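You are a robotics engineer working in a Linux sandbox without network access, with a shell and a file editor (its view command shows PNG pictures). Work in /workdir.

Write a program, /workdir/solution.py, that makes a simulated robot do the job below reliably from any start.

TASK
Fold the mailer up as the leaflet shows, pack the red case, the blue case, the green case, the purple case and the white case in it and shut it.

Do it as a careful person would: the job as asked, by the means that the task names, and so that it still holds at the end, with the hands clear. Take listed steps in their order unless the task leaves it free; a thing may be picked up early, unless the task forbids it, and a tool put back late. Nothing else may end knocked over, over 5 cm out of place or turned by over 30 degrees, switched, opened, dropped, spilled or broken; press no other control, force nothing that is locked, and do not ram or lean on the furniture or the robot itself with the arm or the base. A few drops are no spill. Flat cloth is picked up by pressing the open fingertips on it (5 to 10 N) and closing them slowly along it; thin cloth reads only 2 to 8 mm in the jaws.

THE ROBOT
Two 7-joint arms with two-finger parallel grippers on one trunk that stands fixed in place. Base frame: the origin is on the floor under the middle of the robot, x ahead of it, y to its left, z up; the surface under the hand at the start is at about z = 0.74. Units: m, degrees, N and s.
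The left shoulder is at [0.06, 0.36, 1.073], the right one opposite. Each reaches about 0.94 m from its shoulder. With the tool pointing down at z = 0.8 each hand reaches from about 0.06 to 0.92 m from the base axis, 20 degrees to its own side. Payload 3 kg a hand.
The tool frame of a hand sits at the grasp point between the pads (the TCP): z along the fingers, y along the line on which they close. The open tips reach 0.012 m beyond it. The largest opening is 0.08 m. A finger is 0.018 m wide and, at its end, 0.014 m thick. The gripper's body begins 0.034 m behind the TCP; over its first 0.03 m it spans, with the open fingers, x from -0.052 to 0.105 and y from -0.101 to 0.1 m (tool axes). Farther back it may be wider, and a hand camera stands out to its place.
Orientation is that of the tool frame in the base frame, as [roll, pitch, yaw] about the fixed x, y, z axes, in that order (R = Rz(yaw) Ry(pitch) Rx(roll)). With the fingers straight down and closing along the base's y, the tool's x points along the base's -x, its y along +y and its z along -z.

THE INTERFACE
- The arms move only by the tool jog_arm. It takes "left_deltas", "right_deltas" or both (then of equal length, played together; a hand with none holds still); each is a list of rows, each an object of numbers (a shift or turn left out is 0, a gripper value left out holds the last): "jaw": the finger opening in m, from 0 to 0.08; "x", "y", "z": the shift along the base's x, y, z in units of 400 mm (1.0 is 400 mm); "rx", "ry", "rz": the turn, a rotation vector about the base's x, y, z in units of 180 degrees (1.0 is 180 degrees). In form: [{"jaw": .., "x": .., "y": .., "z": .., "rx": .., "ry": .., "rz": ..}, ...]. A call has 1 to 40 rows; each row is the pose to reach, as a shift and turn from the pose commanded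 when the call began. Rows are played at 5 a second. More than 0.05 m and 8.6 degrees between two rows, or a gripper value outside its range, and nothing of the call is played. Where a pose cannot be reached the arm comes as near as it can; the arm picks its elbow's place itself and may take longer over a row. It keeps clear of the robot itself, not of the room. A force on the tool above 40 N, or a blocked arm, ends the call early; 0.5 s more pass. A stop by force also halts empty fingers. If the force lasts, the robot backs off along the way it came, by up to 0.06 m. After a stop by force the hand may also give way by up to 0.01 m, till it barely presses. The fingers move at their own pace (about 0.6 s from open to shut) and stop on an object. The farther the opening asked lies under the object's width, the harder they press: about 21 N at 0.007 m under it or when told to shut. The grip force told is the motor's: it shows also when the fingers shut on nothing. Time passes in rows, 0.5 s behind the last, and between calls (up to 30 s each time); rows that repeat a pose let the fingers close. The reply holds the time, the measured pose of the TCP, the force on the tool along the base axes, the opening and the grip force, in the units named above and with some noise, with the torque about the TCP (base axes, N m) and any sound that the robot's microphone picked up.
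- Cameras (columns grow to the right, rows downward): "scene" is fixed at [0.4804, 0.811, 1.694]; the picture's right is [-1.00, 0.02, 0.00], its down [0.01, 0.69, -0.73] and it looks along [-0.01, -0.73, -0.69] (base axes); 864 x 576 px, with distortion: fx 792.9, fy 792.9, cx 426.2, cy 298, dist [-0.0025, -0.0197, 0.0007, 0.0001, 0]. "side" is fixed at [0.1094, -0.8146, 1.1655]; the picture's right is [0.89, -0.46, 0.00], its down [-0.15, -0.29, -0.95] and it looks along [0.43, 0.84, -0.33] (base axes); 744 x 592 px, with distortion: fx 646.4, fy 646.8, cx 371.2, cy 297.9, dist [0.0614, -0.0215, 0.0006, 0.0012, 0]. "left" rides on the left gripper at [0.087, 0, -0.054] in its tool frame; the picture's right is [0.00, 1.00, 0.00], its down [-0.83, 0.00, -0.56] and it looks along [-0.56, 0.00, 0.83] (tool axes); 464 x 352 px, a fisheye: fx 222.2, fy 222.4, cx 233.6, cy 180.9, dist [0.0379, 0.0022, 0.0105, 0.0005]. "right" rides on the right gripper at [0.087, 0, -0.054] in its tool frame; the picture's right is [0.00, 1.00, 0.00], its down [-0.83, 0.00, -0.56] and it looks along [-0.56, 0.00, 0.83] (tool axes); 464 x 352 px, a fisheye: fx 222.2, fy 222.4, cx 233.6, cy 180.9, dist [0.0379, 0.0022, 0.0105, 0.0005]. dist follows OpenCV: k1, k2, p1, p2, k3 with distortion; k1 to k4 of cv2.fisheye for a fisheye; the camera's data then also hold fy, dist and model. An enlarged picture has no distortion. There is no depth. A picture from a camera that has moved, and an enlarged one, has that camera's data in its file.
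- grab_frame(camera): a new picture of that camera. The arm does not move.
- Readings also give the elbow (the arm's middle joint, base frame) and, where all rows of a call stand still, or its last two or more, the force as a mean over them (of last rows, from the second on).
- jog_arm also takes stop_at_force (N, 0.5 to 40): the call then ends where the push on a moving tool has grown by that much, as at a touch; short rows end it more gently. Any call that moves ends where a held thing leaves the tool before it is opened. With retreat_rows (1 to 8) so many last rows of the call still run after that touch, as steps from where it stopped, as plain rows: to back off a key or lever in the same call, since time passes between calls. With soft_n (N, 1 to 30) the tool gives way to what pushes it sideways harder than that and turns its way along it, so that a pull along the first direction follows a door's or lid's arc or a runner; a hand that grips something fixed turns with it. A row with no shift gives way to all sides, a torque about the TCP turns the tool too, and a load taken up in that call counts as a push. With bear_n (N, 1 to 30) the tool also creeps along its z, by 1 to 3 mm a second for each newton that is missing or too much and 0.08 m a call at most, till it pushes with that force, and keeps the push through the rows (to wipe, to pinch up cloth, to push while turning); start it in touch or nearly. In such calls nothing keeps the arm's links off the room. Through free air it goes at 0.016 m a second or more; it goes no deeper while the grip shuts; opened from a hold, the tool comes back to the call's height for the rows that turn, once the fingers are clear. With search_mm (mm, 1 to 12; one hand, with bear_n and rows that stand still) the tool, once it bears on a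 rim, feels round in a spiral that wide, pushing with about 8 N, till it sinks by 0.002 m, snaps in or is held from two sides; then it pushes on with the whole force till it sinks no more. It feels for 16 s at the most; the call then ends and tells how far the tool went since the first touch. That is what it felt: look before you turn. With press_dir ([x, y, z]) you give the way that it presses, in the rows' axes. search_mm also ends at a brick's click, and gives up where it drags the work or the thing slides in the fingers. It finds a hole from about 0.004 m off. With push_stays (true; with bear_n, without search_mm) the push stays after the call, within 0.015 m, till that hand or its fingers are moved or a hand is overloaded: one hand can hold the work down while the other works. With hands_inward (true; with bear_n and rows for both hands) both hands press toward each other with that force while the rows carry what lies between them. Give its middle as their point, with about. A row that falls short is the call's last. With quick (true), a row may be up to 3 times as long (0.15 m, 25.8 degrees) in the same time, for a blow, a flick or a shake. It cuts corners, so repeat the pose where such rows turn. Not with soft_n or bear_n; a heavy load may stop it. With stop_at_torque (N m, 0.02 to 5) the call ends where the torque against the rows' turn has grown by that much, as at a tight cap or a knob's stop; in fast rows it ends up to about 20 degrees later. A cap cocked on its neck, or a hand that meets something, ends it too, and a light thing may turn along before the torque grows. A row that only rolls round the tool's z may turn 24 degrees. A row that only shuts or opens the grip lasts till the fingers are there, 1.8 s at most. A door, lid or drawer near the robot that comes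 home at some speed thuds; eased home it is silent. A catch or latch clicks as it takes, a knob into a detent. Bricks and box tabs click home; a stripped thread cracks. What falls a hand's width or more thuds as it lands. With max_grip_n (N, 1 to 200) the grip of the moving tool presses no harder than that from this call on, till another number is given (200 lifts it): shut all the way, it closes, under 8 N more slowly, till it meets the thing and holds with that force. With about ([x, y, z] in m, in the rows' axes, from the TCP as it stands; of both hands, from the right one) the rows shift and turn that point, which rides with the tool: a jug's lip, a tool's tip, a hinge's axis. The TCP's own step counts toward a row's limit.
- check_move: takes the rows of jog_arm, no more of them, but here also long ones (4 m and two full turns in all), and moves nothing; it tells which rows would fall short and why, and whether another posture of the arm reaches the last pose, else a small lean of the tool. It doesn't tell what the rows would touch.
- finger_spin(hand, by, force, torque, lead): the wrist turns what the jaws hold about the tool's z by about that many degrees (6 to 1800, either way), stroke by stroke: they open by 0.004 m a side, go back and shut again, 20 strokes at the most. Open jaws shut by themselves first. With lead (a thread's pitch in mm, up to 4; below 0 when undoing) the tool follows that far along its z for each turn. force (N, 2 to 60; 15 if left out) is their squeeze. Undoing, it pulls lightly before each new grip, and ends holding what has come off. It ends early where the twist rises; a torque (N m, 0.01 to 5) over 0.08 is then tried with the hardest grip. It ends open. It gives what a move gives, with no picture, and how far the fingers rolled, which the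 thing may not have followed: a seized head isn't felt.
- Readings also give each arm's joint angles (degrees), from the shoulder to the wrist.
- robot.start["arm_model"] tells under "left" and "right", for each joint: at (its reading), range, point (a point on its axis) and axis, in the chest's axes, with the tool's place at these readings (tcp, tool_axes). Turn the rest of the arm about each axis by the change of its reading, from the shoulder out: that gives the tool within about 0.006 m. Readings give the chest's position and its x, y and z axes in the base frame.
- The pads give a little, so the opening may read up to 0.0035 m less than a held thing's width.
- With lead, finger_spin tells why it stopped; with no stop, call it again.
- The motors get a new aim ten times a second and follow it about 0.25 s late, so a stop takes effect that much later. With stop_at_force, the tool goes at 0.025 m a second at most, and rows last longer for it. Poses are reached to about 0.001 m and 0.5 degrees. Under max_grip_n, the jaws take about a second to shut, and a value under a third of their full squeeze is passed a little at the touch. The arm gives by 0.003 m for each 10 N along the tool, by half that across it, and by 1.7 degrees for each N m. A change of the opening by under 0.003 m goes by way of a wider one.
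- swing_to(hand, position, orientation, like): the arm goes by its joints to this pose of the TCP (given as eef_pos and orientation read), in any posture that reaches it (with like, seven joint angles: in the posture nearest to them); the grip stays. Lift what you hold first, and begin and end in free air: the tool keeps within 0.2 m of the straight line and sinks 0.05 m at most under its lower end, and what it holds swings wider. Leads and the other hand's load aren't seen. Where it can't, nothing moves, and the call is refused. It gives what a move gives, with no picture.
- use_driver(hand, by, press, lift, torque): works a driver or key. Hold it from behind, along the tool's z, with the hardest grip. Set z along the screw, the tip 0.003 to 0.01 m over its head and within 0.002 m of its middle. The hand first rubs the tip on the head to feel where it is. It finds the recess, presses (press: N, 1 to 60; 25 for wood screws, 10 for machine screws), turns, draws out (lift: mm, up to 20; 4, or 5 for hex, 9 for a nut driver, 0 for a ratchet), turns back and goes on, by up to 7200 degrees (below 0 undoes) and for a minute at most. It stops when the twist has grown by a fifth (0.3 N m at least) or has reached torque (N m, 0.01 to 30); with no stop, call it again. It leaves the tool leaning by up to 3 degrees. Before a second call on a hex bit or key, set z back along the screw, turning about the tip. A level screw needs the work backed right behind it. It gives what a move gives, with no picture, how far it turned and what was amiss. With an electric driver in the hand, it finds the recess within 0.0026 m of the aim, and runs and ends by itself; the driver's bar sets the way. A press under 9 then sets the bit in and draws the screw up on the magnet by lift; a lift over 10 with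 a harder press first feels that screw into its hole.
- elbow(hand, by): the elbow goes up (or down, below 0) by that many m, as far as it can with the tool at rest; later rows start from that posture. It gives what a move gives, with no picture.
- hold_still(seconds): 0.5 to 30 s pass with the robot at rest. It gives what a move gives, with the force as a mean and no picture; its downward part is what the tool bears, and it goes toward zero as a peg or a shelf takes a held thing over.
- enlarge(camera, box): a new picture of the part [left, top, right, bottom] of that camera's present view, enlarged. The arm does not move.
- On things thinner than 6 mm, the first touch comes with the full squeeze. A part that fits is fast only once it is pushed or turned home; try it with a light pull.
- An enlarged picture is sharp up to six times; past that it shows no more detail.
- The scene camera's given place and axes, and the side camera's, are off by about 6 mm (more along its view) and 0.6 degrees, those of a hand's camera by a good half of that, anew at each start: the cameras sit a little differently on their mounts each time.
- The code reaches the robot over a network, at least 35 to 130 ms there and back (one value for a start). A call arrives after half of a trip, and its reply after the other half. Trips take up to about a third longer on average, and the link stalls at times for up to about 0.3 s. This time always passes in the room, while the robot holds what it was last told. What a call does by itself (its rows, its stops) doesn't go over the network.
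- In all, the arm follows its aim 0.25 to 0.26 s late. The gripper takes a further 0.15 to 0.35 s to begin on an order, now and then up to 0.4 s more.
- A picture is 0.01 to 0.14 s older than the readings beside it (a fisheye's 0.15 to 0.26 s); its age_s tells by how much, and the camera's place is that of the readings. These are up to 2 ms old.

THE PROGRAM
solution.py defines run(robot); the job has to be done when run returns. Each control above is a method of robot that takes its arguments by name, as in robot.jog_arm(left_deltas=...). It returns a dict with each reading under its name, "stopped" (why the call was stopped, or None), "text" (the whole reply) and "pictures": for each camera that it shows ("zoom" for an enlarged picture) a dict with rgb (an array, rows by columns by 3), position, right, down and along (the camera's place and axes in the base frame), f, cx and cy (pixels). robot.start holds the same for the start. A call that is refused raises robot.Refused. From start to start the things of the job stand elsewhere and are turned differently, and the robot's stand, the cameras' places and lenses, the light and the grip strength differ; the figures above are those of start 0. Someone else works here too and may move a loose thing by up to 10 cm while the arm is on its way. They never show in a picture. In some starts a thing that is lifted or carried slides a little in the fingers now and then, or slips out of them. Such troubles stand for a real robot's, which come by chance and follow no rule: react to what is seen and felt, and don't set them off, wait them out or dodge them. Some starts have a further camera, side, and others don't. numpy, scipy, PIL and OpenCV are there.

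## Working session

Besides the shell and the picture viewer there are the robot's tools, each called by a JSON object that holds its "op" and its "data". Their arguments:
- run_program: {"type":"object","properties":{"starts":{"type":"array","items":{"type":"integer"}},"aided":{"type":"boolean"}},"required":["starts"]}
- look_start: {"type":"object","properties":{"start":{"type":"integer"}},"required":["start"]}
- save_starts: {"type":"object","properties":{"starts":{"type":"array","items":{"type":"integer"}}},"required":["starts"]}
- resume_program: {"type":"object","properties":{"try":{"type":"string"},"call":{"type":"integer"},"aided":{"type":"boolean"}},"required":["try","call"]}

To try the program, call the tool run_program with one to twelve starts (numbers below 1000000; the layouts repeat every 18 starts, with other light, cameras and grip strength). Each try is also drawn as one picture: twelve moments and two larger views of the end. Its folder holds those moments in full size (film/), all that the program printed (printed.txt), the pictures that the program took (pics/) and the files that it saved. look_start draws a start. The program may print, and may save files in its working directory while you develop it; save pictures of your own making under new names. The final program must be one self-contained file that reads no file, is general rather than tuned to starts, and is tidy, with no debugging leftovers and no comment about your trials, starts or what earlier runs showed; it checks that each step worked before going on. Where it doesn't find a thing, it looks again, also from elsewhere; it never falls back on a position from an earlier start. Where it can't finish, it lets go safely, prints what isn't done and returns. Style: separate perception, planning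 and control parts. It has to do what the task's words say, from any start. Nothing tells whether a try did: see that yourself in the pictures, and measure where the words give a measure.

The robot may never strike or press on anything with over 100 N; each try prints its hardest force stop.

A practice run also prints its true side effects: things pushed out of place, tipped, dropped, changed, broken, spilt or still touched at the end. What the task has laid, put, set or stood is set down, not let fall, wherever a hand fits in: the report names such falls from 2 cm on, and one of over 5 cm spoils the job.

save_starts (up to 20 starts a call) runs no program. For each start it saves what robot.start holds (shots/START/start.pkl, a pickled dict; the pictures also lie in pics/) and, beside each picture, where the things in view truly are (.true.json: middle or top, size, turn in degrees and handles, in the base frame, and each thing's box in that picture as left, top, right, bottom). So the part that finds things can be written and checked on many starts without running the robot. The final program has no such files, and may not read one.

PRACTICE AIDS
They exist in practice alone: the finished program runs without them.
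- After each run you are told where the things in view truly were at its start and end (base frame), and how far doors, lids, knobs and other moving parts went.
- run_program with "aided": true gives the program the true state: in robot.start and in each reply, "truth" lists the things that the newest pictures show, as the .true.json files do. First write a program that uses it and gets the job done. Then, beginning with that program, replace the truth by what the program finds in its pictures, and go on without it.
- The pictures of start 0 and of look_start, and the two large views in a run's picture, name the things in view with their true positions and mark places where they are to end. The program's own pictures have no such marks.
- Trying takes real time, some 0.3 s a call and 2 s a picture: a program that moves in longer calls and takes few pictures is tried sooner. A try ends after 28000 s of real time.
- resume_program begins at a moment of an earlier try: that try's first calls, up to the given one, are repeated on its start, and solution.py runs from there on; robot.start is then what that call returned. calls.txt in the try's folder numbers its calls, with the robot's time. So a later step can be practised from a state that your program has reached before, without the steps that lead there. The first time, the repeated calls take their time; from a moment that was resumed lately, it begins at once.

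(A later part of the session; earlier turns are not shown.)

View /workdir/v/scenes0.png

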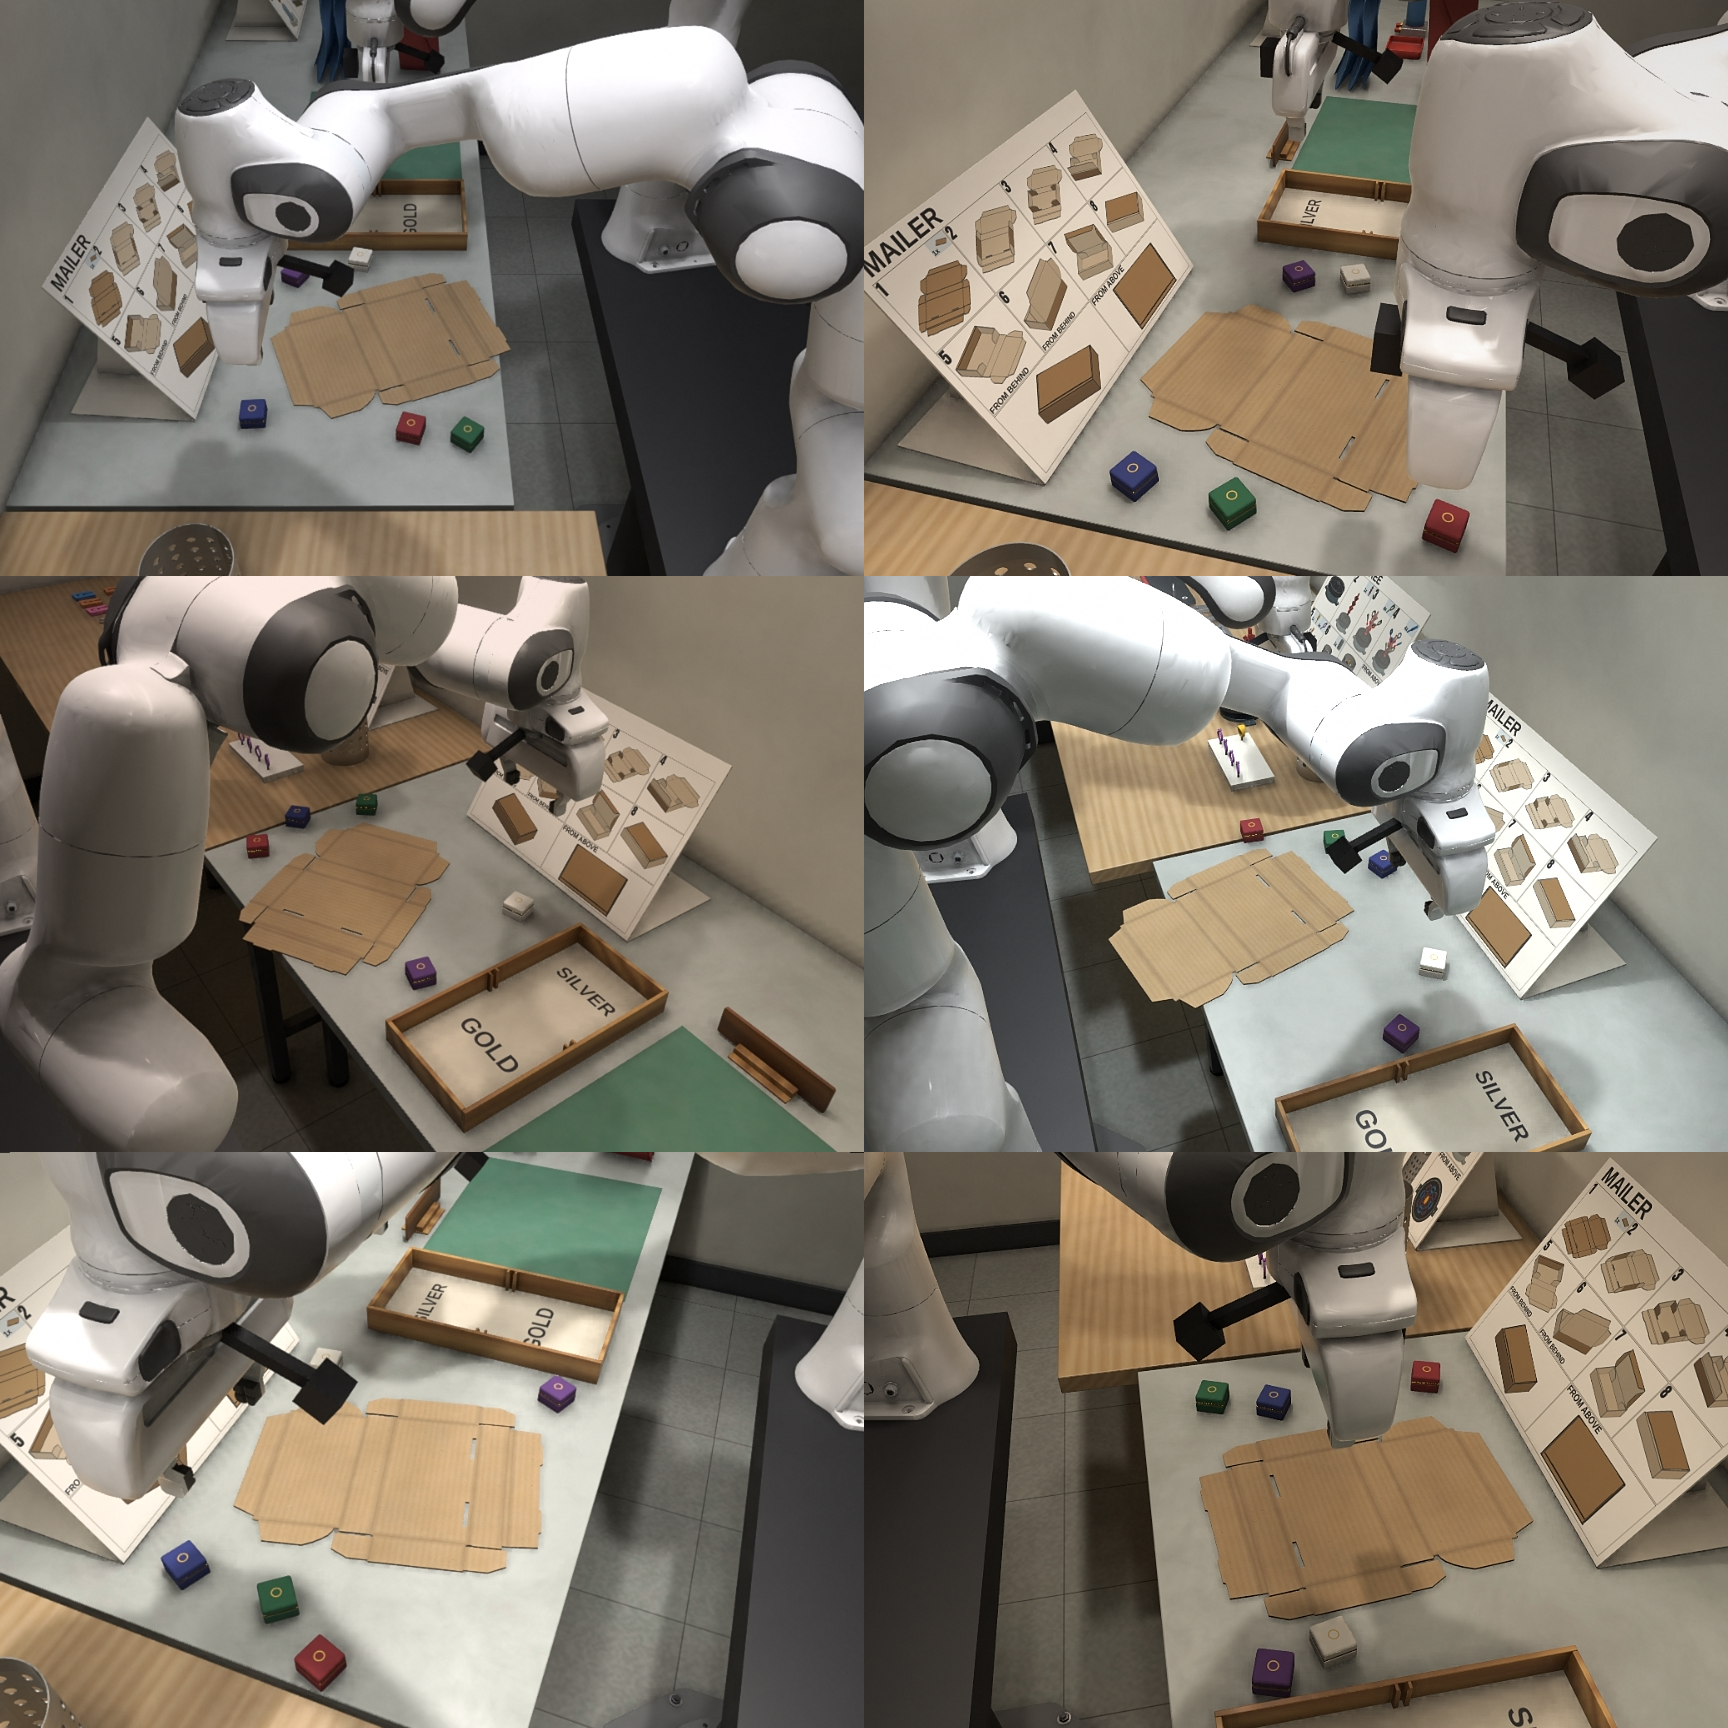

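View /workdir/v/scenes1.png

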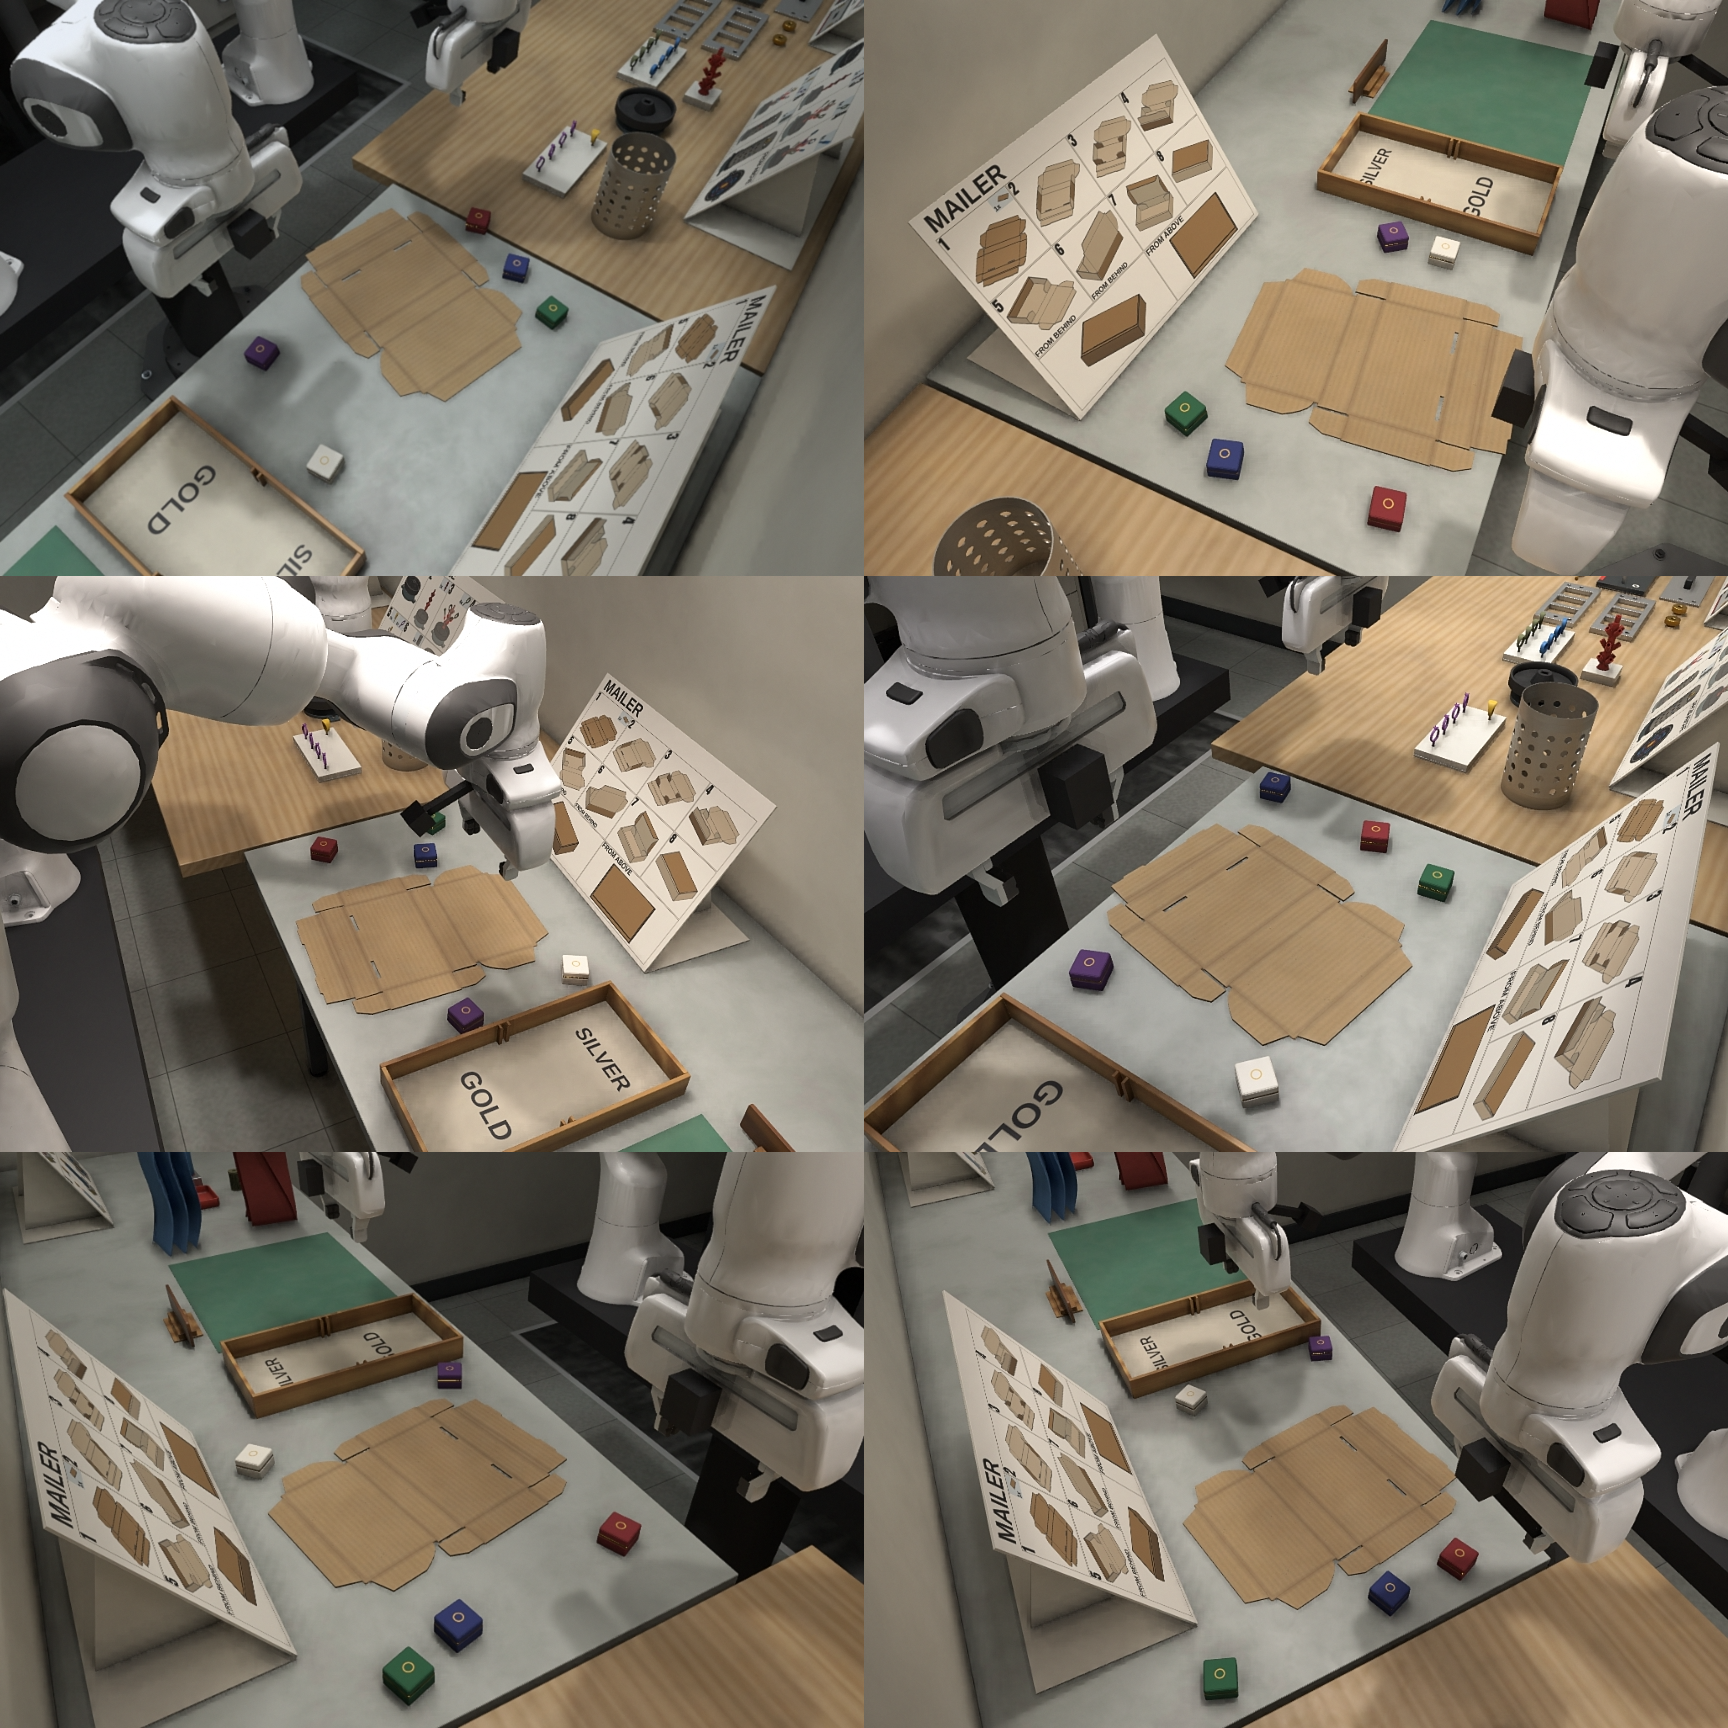

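View /workdir/v/scenes2.png

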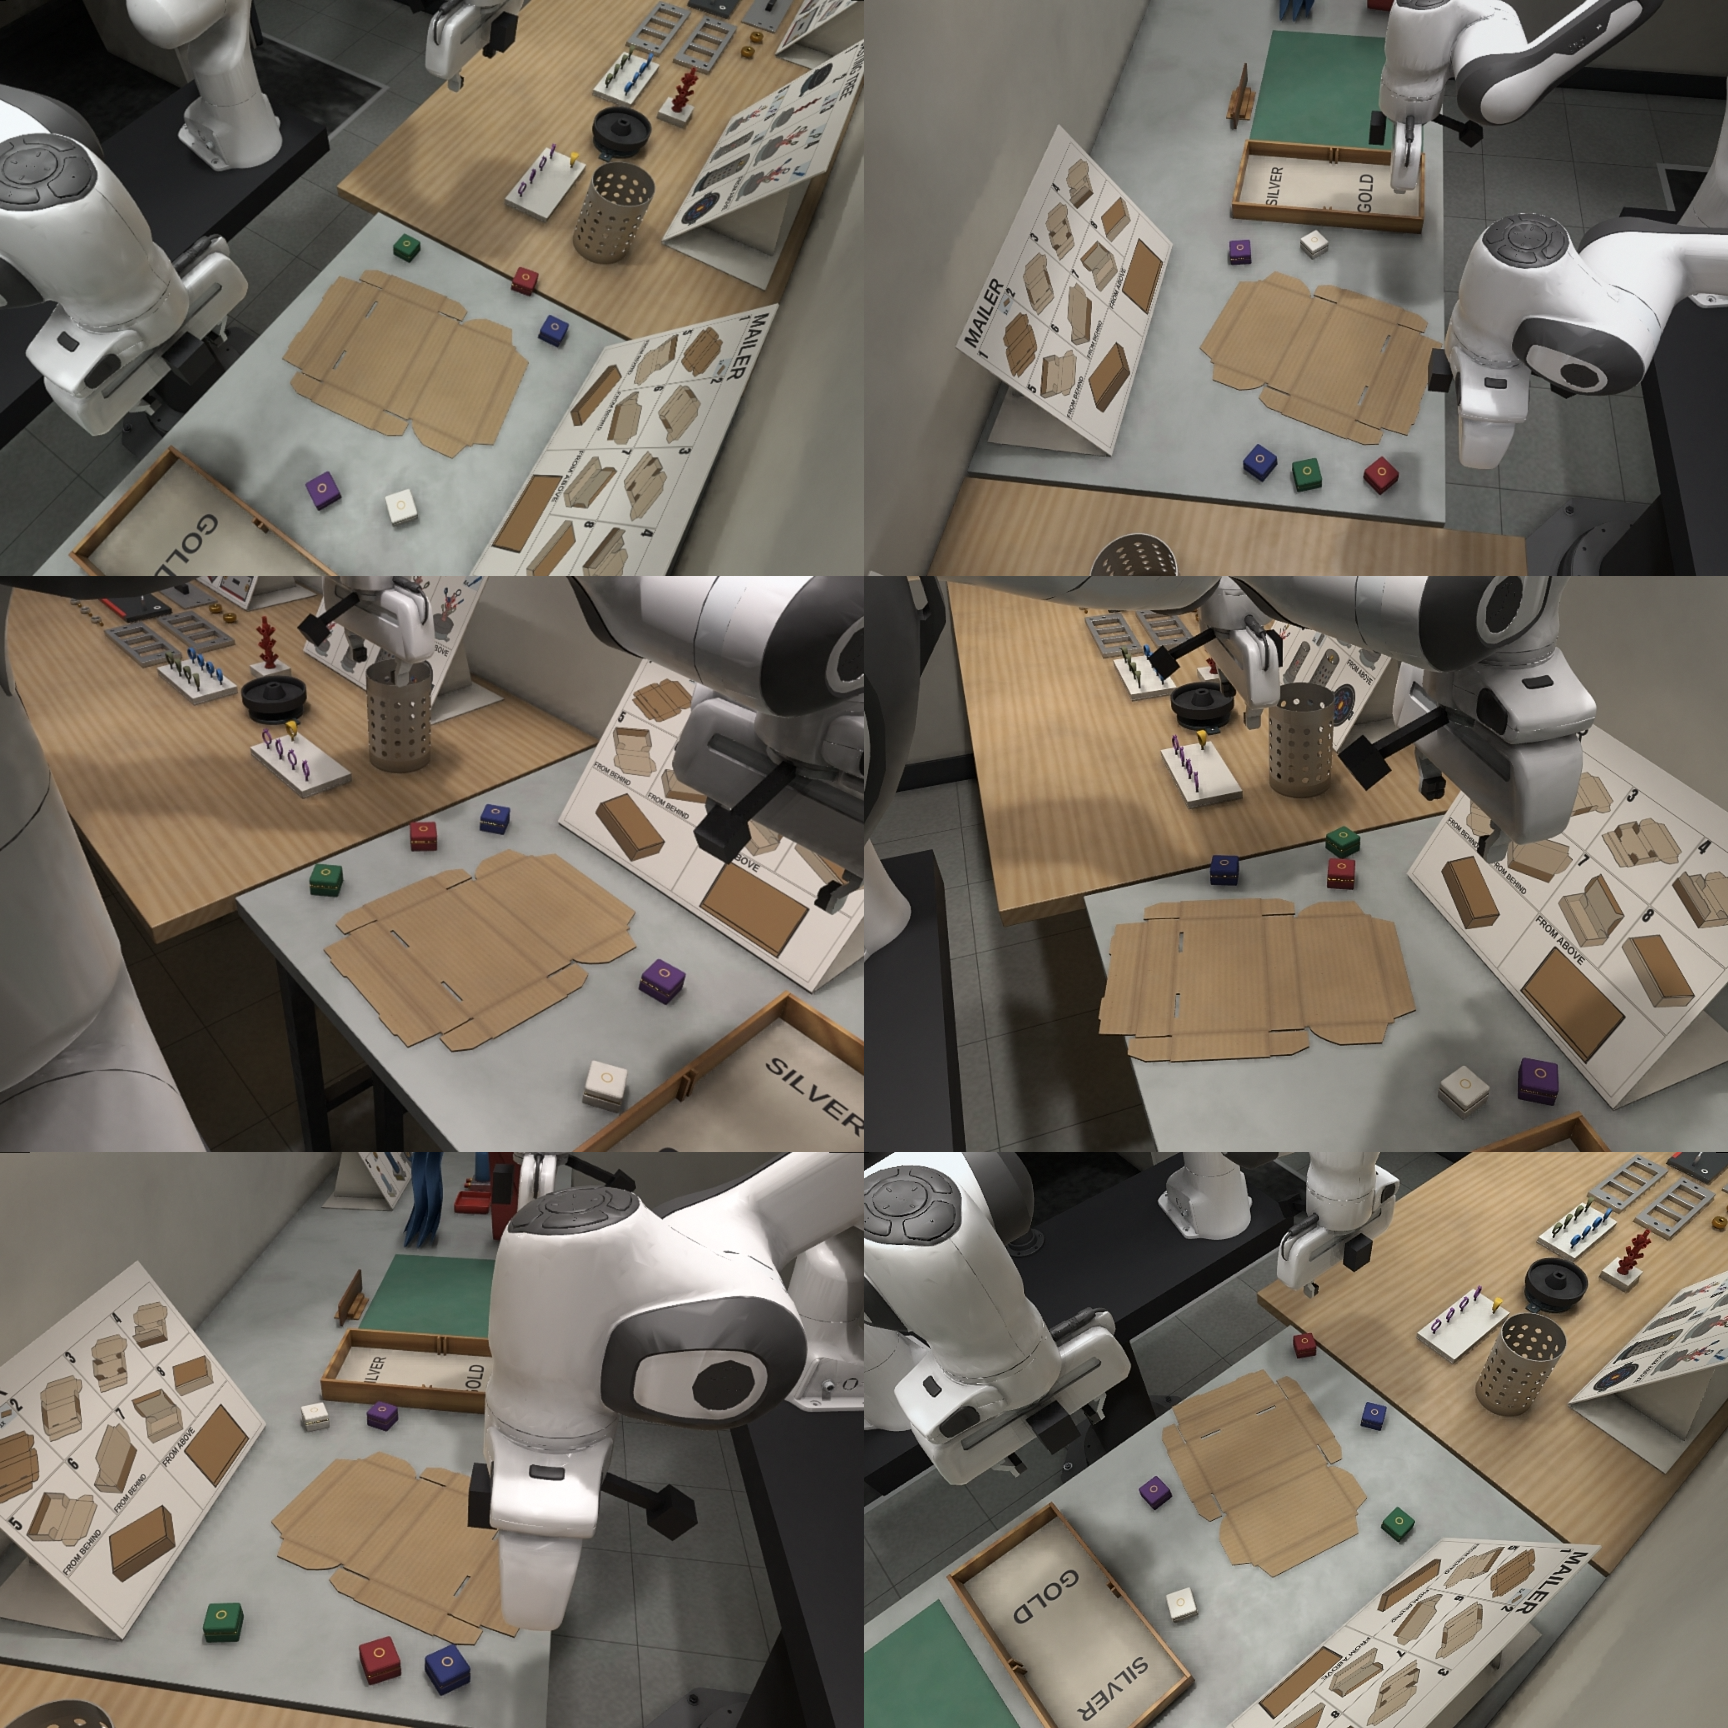

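```bash
cd /workdir; python3 - <<'E'
import json,glob,numpy as np,collections
acc=collections.defaultdict(list)
for s in range(18):
    th={}
    for f in glob.glob(f'shots/{s}/pics/*.true.json'):
        for t in json.load(open(f))['things']: th[t['name']]=t
    m=th['mailer'];a=np.radians(m['yaw']);c=np.array(m['centre'])
    R=np.array([[np.cos(a),-np.sin(a),0],[np.sin(a),np.cos(a),0],[0,0,1]])
    for n,t in th.items():
        if n.startswith('mailer') and 'pivot' in t:
            acc[n].append(np.r_[(np.array(t['centre'])-c)@R*1000,(np.array(t['pivot'])-c)@R*1000,np.array(t['axis'])@R,(np.array(t.get('handles',[t['centre']])[0])-c)@R*1000,t['shut_open'],t['now']])
        elif n=='mailer leaflet': print(t)
        elif n=='mailer inside': acc[n].append((np.array(t['top'])-c)@R*1000)
np.set_printoptions(precision=1,suppress=True,linewidth=200)
for n,v in acc.items(): print(f'{n:25s}',len(v),np.mean(v,0))
import pickle
for s in range(18):
    d=pickle.load(open(f'shots/{s}/start.pkl','rb'))
    print(s,d['left_eef_pos'],d['left_orientation'],d['right_eef_pos'],d['right_orientation'],d['chest position'],{k:(np.round(v['position'],2).tolist(),v['rgb'].shape) for k,v in d['pictures'].items() if k in('scene','side')})
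print({k:v for k,v in d['pictures']['left'].items() if k!='rgb'})
E
cat > solution.py <<'E'
import numpy as np
def lin(robot,L,R,n):
    robot.jog_arm(left_deltas=[dict(x=L[0]*(i+1)/n/.4,y=L[1]*(i+1)/n/.4,z=L[2]*(i+1)/n/.4) for i in range(n)],right_deltas=[dict(x=R[0]*(i+1)/n/.4,y=R[1]*(i+1)/n/.4,z=R[2]*(i+1)/n/.4) for i in range(n)])
def run(robot):
    s=robot.start
    print(s.keys())
    print(s.get('truth'))
    print([x for x in dir(robot)])
    r=robot.enlarge(camera='scene',box=[40,30,400,420])
    print(r['text'])
    r=robot.enlarge(camera='scene',box=[50,150,230,330])
    r=robot.enlarge(camera='scene',box=[160,60,340,240])
    r=robot.enlarge(camera='scene',box=[150,180,400,380])
    r=robot.enlarge(camera='scene',box=[350,240,680,490])
    print({k:v for k,v in r['pictures']['zoom'].items() if k!='rgb'},r['pictures']['zoom']['rgb'].shape)
    r=robot.jog_arm(left_deltas=[dict(y=0.1)])
    print(r['text'],r['pictures'].keys(),r.get('truth'))
E
```

```text
{'name': 'mailer leaflet', 'centre': [0.896, -0.07, 0.873], 'size': [0.42, 0.193, 0.265], 'yaw': -91.0, 'tilt': 0, 'foot_top_z': [0.74, 1.005], 'box': [-37, 194, 179, 376]}
mailer inside             18 [-0.2  1.7  2. ]
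mailer right side         12 [115.1   0.    0.   96.3  -0.    0.    0.   -1.    0.  115.1   0.    0.   90.    0.    0. ]
mailer right front ear    12 [114.8 -76.    0.  115.7 -53.3   0.   -1.    0.    0.  110.5 -92.8   0.   90.    0.    0. ]
mailer right back ear     13 [114.8  74.4   0.  115.7  53.2   0.    1.   -0.    0.  110.7  89.8   0.   90.    0.    0. ]
mailer left lid wing      6 [-105.4  147.4    0.   -91.9  145.2    0.    -0.     1.     0.  -113.   155.4    0.    90.     0.     0. ]
mailer right lid wing     7 [105.1 147.6   0.   91.7 145.3   0.    0.   -1.    0.  112.7 155.6   0.   90.    0.    0. ]
mailer left back ear      11 [-114.9   74.1    0.  -115.8   53.     0.     1.     0.     0.  -107.3   89.6    0.    90.     0.     0. ]
mailer left front ear     10 [-115.   -76.3    0.  -115.6  -53.6    0.    -1.    -0.     0.  -107.2  -93.2    0.    90.     0.     0. ]
mailer left side          11 [-115.3   -0.5    0.   -96.6   -0.4    0.    -0.     1.     0.  -115.3   -0.5    0.    90.     0.     0. ]
mailer inner wall         5 [   0.2 -118.6    0.    -0.2 -100.5    0.    -1.    -0.     0.     0.4 -128.7    0.    90.     0.     0. ]
mailer wall top           6 [  0.  -97.2   0.    0.1 -93.2   0.   -1.   -0.    0.    0.  -97.2   0.   90.    0.    0. ]
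mailer lid flap           2 [  1.1 211.3   0.    0.7 197.3   0.    1.   -0.    0.    1.  217.9   0.   90.    0.    0. ]
mailer lid                2 [  1.2 145.6   0.    0.6  93.9   0.    1.   -0.    0.    1.2 145.6   0.   90.    0.    0. ]
mailer back wall          3 [ 0.5 75.5  0.   0.7 56.4  0.   1.  -0.   0.   0.5 75.5  0.  90.   0.   0. ]
mailer front wall         6 [ -0.3 -75.1   0.   -0.4 -56.8   0.   -1.    0.    0.   -0.3 -75.1   0.   90.    0.    0. ]
0 [0.6597, 0.1814, 1.0654] [180.0, 0.0, -180.0] [0.5485, -0.3768, 1.0321] [180.0, 0.0, 180.0] [-0.0, -0.0001, 1.0729] {'scene': ([0.48, 0.81, 1.69], (576, 864, 3)), 'side': ([0.11, -0.81, 1.17], (592, 744, 3))}
1 [0.4464, 0.268, 0.9953] [-180.0, 0.0, -179.9] [0.6383, -0.1588, 1.0236] [-180.0, 0.0, 180.0] [0.0, -0.0001, 1.073] {'scene': ([0.48, 0.64, 1.38], (576, 864, 3)), 'side': ([0.2, -0.61, 1.2], (592, 744, 3))}
2 [0.6179, 0.3086, 1.0027] [180.0, 0.0, 180.0] [0.6689, -0.1756, 1.0078] [-180.0, 0.0, -180.0] [0.0001, 0.0001, 1.073] {'scene': ([0.04, -0.84, 1.57], (576, 864, 3)), 'side': ([0.22, 0.8, 1.23], (592, 744, 3))}
3 [0.6282, 0.3054, 0.9859] [-180.0, 0.0, 180.0] [0.5841, -0.2745, 1.0414] [-180.0, 0.0, 180.0] [0.0001, -0.0, 1.0729] {'scene': ([0.22, -0.86, 1.66], (576, 864, 3)), 'side': ([0.19, 1.08, 1.24], (592, 744, 3))}
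4 [0.6067, 0.2891, 1.0677] [180.0, 0.0, -180.0] [0.6629, -0.1714, 0.9921] [180.0, 0.0, -180.0] [-0.0, 0.0002, 1.0731] {'scene': ([0.34, 0.58, 1.44], (576, 864, 3)), 'side': ([0.18, -0.57, 1.18], (592, 744, 3))}
5 [0.6247, 0.3126, 1.0131] [-180.0, 0.0, -180.0] [0.5086, -0.1273, 1.0531] [-180.0, 0.0, -180.0] [0.0001, -0.0, 1.073] {'scene': ([0.39, -0.58, 1.45], (576, 864, 3)), 'side': ([0.2, 0.77, 1.18], (592, 744, 3))}
6 [0.611, 0.2703, 1.0244] [-180.0, 0.0, -179.9] [0.5762, -0.1579, 1.0207] [-180.0, 0.0, -180.0] [-0.0001, -0.0001, 1.0729] {'scene': ([1.0, -0.38, 1.53], (576, 864, 3)), 'side': ([0.13, -0.62, 1.05], (592, 744, 3))}
7 [0.4847, 0.3376, 1.0479] [-180.0, 0.0, -180.0] [0.5, -0.1495, 1.0096] [180.0, 0.0, 180.0] [-0.0001, -0.0, 1.0728] {'scene': ([0.55, 0.64, 1.5], (576, 864, 3)), 'side': ([0.43, 1.18, 1.24], (592, 744, 3))}
8 [0.5792, 0.2298, 1.0277] [180.0, 0.0, 180.0] [0.6148, -0.1683, 1.0285] [180.0, 0.0, 180.0] [-0.0, 0.0001, 1.0731] {'scene': ([0.24, -0.81, 1.61], (576, 864, 3)), 'side': ([0.19, 0.68, 1.14], (592, 744, 3))}
9 [0.5292, 0.248, 0.974] [-180.0, 0.0, 180.0] [0.6137, -0.2896, 1.0693] [-180.0, 0.0, -180.0] [-0.0, 0.0001, 1.073] {'scene': ([0.95, -0.52, 1.39], (576, 864, 3)), 'side': ([0.41, 0.72, 1.11], (592, 744, 3))}
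10 [0.5325, 0.2701, 0.9783] [180.0, 0.0, -180.0] [0.6104, -0.3225, 0.989] [180.0, 0.0, -180.0] [0.0, -0.0, 1.073] {'scene': ([0.94, 0.56, 1.35], (576, 864, 3)), 'side': ([0.33, 0.7, 1.08], (592, 744, 3))}
11 [0.5306, 0.3348, 0.998] [-180.0, 0.0, -180.0] [0.578, -0.1177, 0.9811] [180.0, 0.0, 180.0] [0.0001, 0.0, 1.0729] {'scene': ([0.87, 0.56, 1.46], (576, 864, 3)), 'side': ([0.13, -0.59, 1.13], (592, 744, 3))}
12 [0.541, 0.4352, 1.072] [180.0, 0.0, 180.0] [0.5295, -0.1283, 1.0296] [-180.0, 0.1, -180.0] [-0.0002, -0.0001, 1.0731] {'scene': ([0.9, -0.22, 1.58], (576, 864, 3)), 'side': ([0.11, 0.82, 1.1], (592, 744, 3))}
13 [0.5184, 0.1377, 1.0282] [-180.0, 0.0, 180.0] [0.6022, -0.291, 0.9935] [-180.0, 0.0, 180.0] [-0.0001, 0.0001, 1.0732] {'scene': ([0.67, 0.61, 1.81], (576, 864, 3)), 'side': ([0.29, 0.55, 1.13], (592, 744, 3))}
14 [0.6157, 0.2067, 0.9781] [-180.0, 0.0, -180.0] [0.5745, -0.3983, 1.0349] [180.0, 0.0, 180.0] [-0.0001, 0.0001, 1.0731] {'scene': ([0.07, -0.62, 1.41], (576, 864, 3)), 'side': ([0.08, 0.58, 1.18], (592, 744, 3))}
15 [0.5845, 0.3249, 0.9812] [-180.0, 0.0, 180.0] [0.6327, -0.1061, 1.0729] [180.0, 0.0, -180.0] [0.0001, -0.0001, 1.0731] {'scene': ([0.3, -0.56, 1.44], (576, 864, 3)), 'side': ([0.2, 0.82, 1.09], (592, 744, 3))}
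16 [0.4803, 0.3594, 0.989] [180.0, 0.0, 180.0] [0.5114, -0.0956, 1.0705] [180.0, 0.0, -179.9] [0.0, -0.0, 1.0731] {'scene': ([0.5, 0.76, 1.41], (576, 864, 3)), 'side': ([0.25, -0.96, 1.29], (592, 744, 3))}
17 [0.5286, 0.2286, 0.9778] [180.0, 0.0, -180.0] [0.5731, -0.2403, 1.0773] [180.0, 0.0, 180.0] [0.0001, -0.0002, 1.073] {'scene': ([0.98, -0.28, 1.59], (576, 864, 3)), 'side': ([0.09, 0.64, 1.07], (592, 744, 3))}
{'position': array([0.4, 0.2, 1. ]), 'right': array([-0.,  1., -0.]), 'down': array([0.8, 0. , 0.6]), 'along': array([ 0.6,  0. , -0.8]), 'f': 222.2, 'cx': 233.6, 'cy': 180.9, 'fy': 222.4, 'dist': array([0., 0., 0., 0.]), 'model': 'fisheye', 'age_s': 0.169}
```

{"op": "run_program", "data": {"starts": [7], "aided": true}}

```text
start 7: the program ran to its end; ended at 2 s after 6 calls; force stops 0; side effects: none; picture: runs/002_start7/film.png
truly, at the start (base frame, m): mailer middle [0.642, 0.082, 0.741], turned -83.0 degrees; red case middle [0.598, 0.284, 0.753], turned -169.0 degrees; mailer inside top [0.643, 0.083, 0.743], turned -83.0 degrees; blue case middle [0.788, 0.307, 0.753], turned 107.0 degrees; green case middle [0.861, 0.273, 0.753], turned 75.0 degrees; purple case middle [0.737, -0.12, 0.753], turned -52.0 degrees; white case middle [0.659, -0.12, 0.753], turned -176.0 degrees; mailer right front ear middle [0.58, -0.041, 0.741], turned to 0.0 degrees (shut 90.0, open 0.0); mailer right side middle [0.655, -0.032, 0.741], turned to 0.0 degrees (shut 90.0, open 0.0); mailer inner wall middle [0.524, 0.068, 0.741], turned to -0.0 degrees (shut 90.0, open 0.0); mailer left front ear middle [0.553, 0.188, 0.741], turned to 0.0 degrees (shut 90.0, open 0.0); mailer wall top middle [0.545, 0.071, 0.741], turned to -0.0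 degrees (shut 90.0, open 0.0); mailer front wall middle [0.567, 0.074, 0.741], turned to -0.0 degrees (shut 90.0, open 0.0); wooden cloth tray middle [0.714, -0.27, 0.76], turned -90.0 degrees; mailer left side middle [0.628, 0.197, 0.741], turned to 0.0 degrees (shut 90.0, open 0.0); mailer right back ear middle [0.729, -0.023, 0.741], turned to 0.0 degrees (shut 90.0, open 0.0)
truly, at the end (base frame, m): mailer middle [0.642, 0.082, 0.741], turned -83.0 degrees; red case middle [0.598, 0.284, 0.753], turned -169.0 degrees; mailer inside top [0.643, 0.083, 0.743], turned -83.0 degrees; blue case middle [0.788, 0.307, 0.753], turned 107.0 degrees; green case middle [0.861, 0.273, 0.753], turned 75.0 degrees; purple case middle [0.737, -0.12, 0.753], turned -52.0 degrees; white case middle [0.659, -0.12, 0.753], turned -176.0 degrees; mailer right front ear middle [0.58, -0.041, 0.741], turned to 0.0 degrees (shut 90.0, open 0.0); mailer right side middle [0.655, -0.032, 0.741], turned to 0.0 degrees (shut 90.0, open 0.0); mailer inner wall middle [0.524, 0.068, 0.741], turned to -0.0 degrees (shut 90.0, open 0.0); mailer wall top middle [0.545, 0.071, 0.741], turned to -0.0 degrees (shut 90.0, open 0.0); mailer front wall middle [0.567, 0.074, 0.741], turned to -0.0 degrees (shut 90.0, open 0.0); wooden cloth tray middle [0.714, -0.27, 0.76], turned -90.0 degrees; mailer left front ear middle [0.553, 0.188, 0.741], turned to 0.0 degrees (shut 90.0, open 0.0); mailer right back ear middle [0.729, -0.023, 0.741], turned to 0.0 degrees (shut 90.0, open 0.0); mailer left side middle [0.628, 0.197, 0.741], turned to 0.0 degrees (shut 90.0, open 0.0)
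truly, parts that move: mailer right front ear turns from 90 (shut) to 0 (open) degrees: 0 at the start, 0 to 0 on the way, 0 at the end; mailer right side turns from 90 (shut) to 0 (open) degrees: 0 at the start, 0 to 0 on the way, 0 at the end; mailer inner wall turns from 90 (shut) to 0 (open) degrees: -0 at the start, -0 to -0 on the way, -0 at the end; mailer left front ear turns from 90 (shut) to 0 (open) degrees: 0 at the start, 0 to 0 on the way, 0 at the end; mailer wall top turns from 90 (shut) to 0 (open) degrees: -0 at the start, -0 to -0 on the way, -0 at the end; mailer front wall turns from 90 (shut) to 0 (open) degrees: -0 at the start, -0 to -0 on the way, -0 at the end; mailer left side turns from 90 (shut) to 0 (open) degrees: 0 at the start, 0 to 0 on the way, 0 at the end; mailer right back ear turns from 90 (shut) to 0 (open) degrees: 0 at the start, 0 to 0 on the way, 0 at the end
 'size': [0.037, 0.037, 0.026], 'yaw': -169.0, 'tilt': 0, 'foot_top_z': [0.74, 0.766]}, {'name': 'mailer inside', 'top': [0.643, 0.083, 0.743], 'size': [0.166, 0.076], 'yaw': -83.0}, {'name': 'blue case', 'centre': [0.788, 0.307, 0.753], 'size': [0.037, 0.037, 0.026], 'yaw': 107.0, 'tilt': 0, 'foot_top_z': [0.74, 0.766]}, {'name': 'green case', 'centre': [0.861, 0.273, 0.753], 'size': [0.037, 0.037, 0.026], 'yaw': 75.0, 'tilt': 0, 'foot_top_z': [0.74, 0.766]}, {'name': 'purple case', 'centre': [0.737, -0.12, 0.753], 'size': [0.037, 0.037, 0.026], 'yaw': -52.0, 'tilt': 0, 'foot_top_z': [0.74, 0.766]}, {'name': 'white case', 'centre': [0.659, -0.12, 0.753], 'size': [0.037, 0.037, 0.026], 'yaw': -176.0, 'tilt': 0, 'foot_top_z': [0.74, 0.766]}, {'name': 'mailer right front ear', 'centre': [0.58, -0.041, 0.741], 'handles': [[0.563, -0.038, 0.741]], 'moves': 'turns', 'axis': [-0.12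, 0.99, 0.0], 'pivot': [0.603, -0.039, 0.741], 'now': 0.0, 'shut_open': [90.0, 0.0]}, {'name': 'mailer right side', 'centre': [0.655, -0.032, 0.741], 'moves': 'turns', 'axis': [-0.99, -0.12, 0.0], 'pivot': [0.653, -0.013, 0.741], 'now': 0.0, 'shut_open': [90.0, 0.0]}, {'name': 'mailer inner wall', 'centre': [0.524, 0.068, 0.741], 'handles': [[0.514, 0.067, 0.741]], 'moves': 'turns', 'axis': [-0.12, 0.99, 0.0], 'pivot': [0.542, 0.071, 0.741], 'now': -0.0, 'shut_open': [90.0, 0.0]}, {'name': 'mailer wall top', 'centre': [0.545, 0.071, 0.741], 'moves': 'turns', 'axis': [-0.12, 0.99, 0.0], 'pivot': [0.549, 0.071, 0.741], 'now': -0.0, 'shut_open': [90.0, 0.0]}, {'name': 'mailer front wall', 'centre': [0.567, 0.074, 0.741], 'moves': 'turns', 'axis': [-0.12, 0.99, 0.0], 'pivot': [0.585, 0.076, 0.741], 'now': -0.0, 'shut_open': [90.0, 0.0]}, {'name': 'wooden cloth tray', 'centre': [0.714, -0.27, 0.76], 'size': [0.176, 0.348, 0.04], 'yaw': -90.0, 'tilt': 0, 'foot_top_z': [0.74, 0.78]}, {'name': 'mailer left front ear', 'centre': [0.553, 0.188, 0.741], 'handles': [[0.537, 0.178, 0.741]], 'moves': 'turns', 'axis': [-0.12, 0.99, 0.0], 'pivot': [0.575, 0.191, 0.741], 'now': 0.0, 'shut_open': [90.0, 0.0]}, {'name': 'mailer right back ear', 'centre': [0.729, -0.023, 0.741], 'handles': [[0.744, -0.017, 0.741]], 'moves': 'turns', 'axis': [0.12, -0.99, 0.0], 'pivot': [0.708, -0.026, 0.741], 'now': 0.0, 'shut_open': [90.0, 0.0]}, {'name': 'mailer left side', 'centre': [0.628, 0.197, 0.741], 'moves': 'turns', 'axis': [0.99, 0.12, 0.0], 'pivot': [0.63, 0.178, 0.741], 'now': 0.0, 'shut_open': [90.0, 0.0]}]
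```

```bash
cd /workdir; ls -R runs/002_start7; cut -c1-900 runs/002_start7/printed.txt; cat runs/002_start7/calls.txt; python3 - <<'E'
import cv2,glob,numpy as np
fs=sorted(glob.glob('runs/002_start7/pics/*zoom*.png'))
print([cv2.imread(f).shape for f in fs])
E
```

```text
runs/002_start7:
calls.txt
film
film.png
pics
printed.txt
solution.py

runs/002_start7/film:
00_0s.png
01_0s.png
02_0s.png
03_0s.png
04_0s.png
05_0s.png
06_2s.png
07_2s.png
08_2s.png
09_2s.png
10_2s.png
11_2s.png

runs/002_start7/pics:
000_left.json
000_left.png
000_right.json
000_right.png
000_scene.json
000_scene.png
000_side.json
000_side.png
001_zoom.json
001_zoom.png
002_zoom.json
002_zoom.png
003_zoom.json
003_zoom.png
004_zoom.json
004_zoom.png
005_zoom.json
005_zoom.png
dict_keys(['stopped', 'text', 'time', 'left_eef_pos', 'left_orientation', 'left_wrist_force', 'left_moment', 'left_opening', 'left_grasp_force', 'left_joint angles', 'left_elbow', 'right_eef_pos', 'right_orientation', 'right_wrist_force', 'right_moment', 'right_opening', 'right_grasp_force', 'right_joint angles', 'right_elbow', 'chest position', 'chest axes', 'truth', 'pictures', 'arm_model'])
[{'name': 'mailer', 'centre': [0.642, 0.082, 0.741], 'size': [0.193, 0.113, 0.003], 'yaw': -83.0, 'tilt': 0, 'foot_top_z': [0.74, 0.743]}, {'name': 'red case', 'centre': [0.598, 0.284, 0.753], 'size': [0.037, 0.037, 0.026], 'yaw': -169.0, 'tilt': 0, 'foot_top_z': [0.74, 0.766]}, {'name': 'mailer inside', 'top': [0.643, 0.083, 0.743], 'size': [0.166, 0.076], 'yaw': -83.0}, {'name': 'blue case', 'centre': [0.788, 0.307, 0.753], 'size': [0.037, 0.037, 0.026], 'yaw': 107.0, 'tilt': 0, 'foot_top_z': [0.74, 0.766]}, {'name': 'green case', 'centre': [0.861, 0.273, 0.753], 'size': [0.037, 0.037, 0.026], 'yaw': 75.0, 'tilt': 0, 'foot_top_z': [0.74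, 0.766]}, {'name': 'purple case', 'centre': [0.737, -0.12, 0.753], 'size': [0.037, 0.037, 0.026], 'yaw': -52.0, 'tilt': 0, 'foot_top_z': [0.74, 0.766]}, {'name': 'white case', 'centre': [0.659, -0.12, 0.753], 'size': [0.037, 0.037, 0.026], 'yaw': -176.0
['Refused', '__class__', '__delattr__', '__dict__', '__dir__', '__doc__', '__eq__', '__firstlineno__', '__format__', '__ge__', '__getattr__', '__getattribute__', '__getstate__', '__gt__', '__hash__', '__init__', '__init_subclass__', '__le__', '__lt__', '__module__', '__ne__', '__new__', '__reduce__', '__reduce_ex__', '__repr__', '__setattr__', '__sizeof__', '__static_attributes__', '__str__', '__subclasshook__', '__weakref__', '_answer', '_n', 'start']
1.47 times; it has an f, cx and cy of its own
{'position': array([0.5529, 0.6354, 1.5014]), 'right': array([-0.9076, -0.4198,  0.    ]), 'down': array([-0.3172,  0.6858, -0.655 ]), 'along': array([ 0.275 , -0.5945, -0.7556]), 'f': 1652.5, 'cx': 227.3, 'cy': 133.7, 'age_s': 0.015} (576, 864, 3)
time: 1.5
left_eef_pos: [0.4847, 0.3774, 1.0479]
left_orientation: [-179.9, 0.0, -180.0]
left_wrist_force: [0.1, 0.1, -0.5]
left_moment: [-0.01, 0.01, -0.04]
left_opening: 0.08
left_grasp_force: 0.0
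left_joint angles: [-0.3, -19.6, -2.1, 143.2, -0.7, 56.5, -1.9]
left_elbow: [0.0322, 0.3622, 1.3988]
right_eef_pos: [0.4999, -0.1499, 1.0096]
right_orientation: [180.0, 0.0, 180.0]
right_wrist_force: [0.4, 0.2, -0.8]
right_moment: [0.04, -0.01, -0.01]
right_opening: 0.0801
right_grasp_force: 0.1
right_joint angles: [20.5, -5.8, 5.0, 135.1, 0.7, 50.7, 25.0]
right_elbow: [0.107, -0.3347, 1.393]
left joints allow a turn about the tool's z of: [250.0, -130.0]
chest position: [-0.0002, -0.0002, 1.0728]
chest axes: [[1.0, -0.0001, 0.0001], [0.0001, 1.0, 0.0002], [-0.0001, -0.0002, 1.0]] dict_keys([]) [{'name': 'mailer', 'centre': [0.642, 0.082, 0.741], 'size': [0.193, 0.113, 0.003], 'yaw': -83.0, 'tilt': 0, 'foot_top_z': [0.74, 0.743]}, {'name': 'red case', 'centre': [0.598, 0.284, 0.753], 'size': [0.037, 0.037, 0.026], 'yaw': -169.0, 'tilt': 0, 'foot_top_z': [0.74, 0.766]}, {'name': 'mailer inside', 'top': [0.643, 0.083, 0.743], 'size': [0.166, 0.076], 'yaw': -83.0}, {'name': 'blue case', 'centre': [0.788, 0.307, 0.753], 'size': [0.037, 0.037, 0.026], 'yaw': 107.0, 'tilt': 0, 'foot_top_z': [0.74, 0.766]}, {'name': 'green case', 'centre': [0.861, 0.273, 0.753], 'size': [0.037, 0.037, 0.026], 'yaw': 75.0, 'tilt': 0, 'foot_top_z': [0.74, 0.766]}, {'name': 'purple case', 'centre': [0.737, -0.12, 0.753], 'size': [0.037, 0.037, 0.026], 'yaw': -52.0, 'tilt': 0, 'foot_top_z': [0.74, 0.766]}, {
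1 0.1 s enlarge
2 0.3 s enlarge
3 0.4 s enlarge
4 0.5 s enlarge
5 0.6 s enlarge
6 1.5 s jog_arm
[(576, 864, 3), (576, 864, 3), (576, 864, 3), (576, 864, 3), (576, 864, 3)]
```

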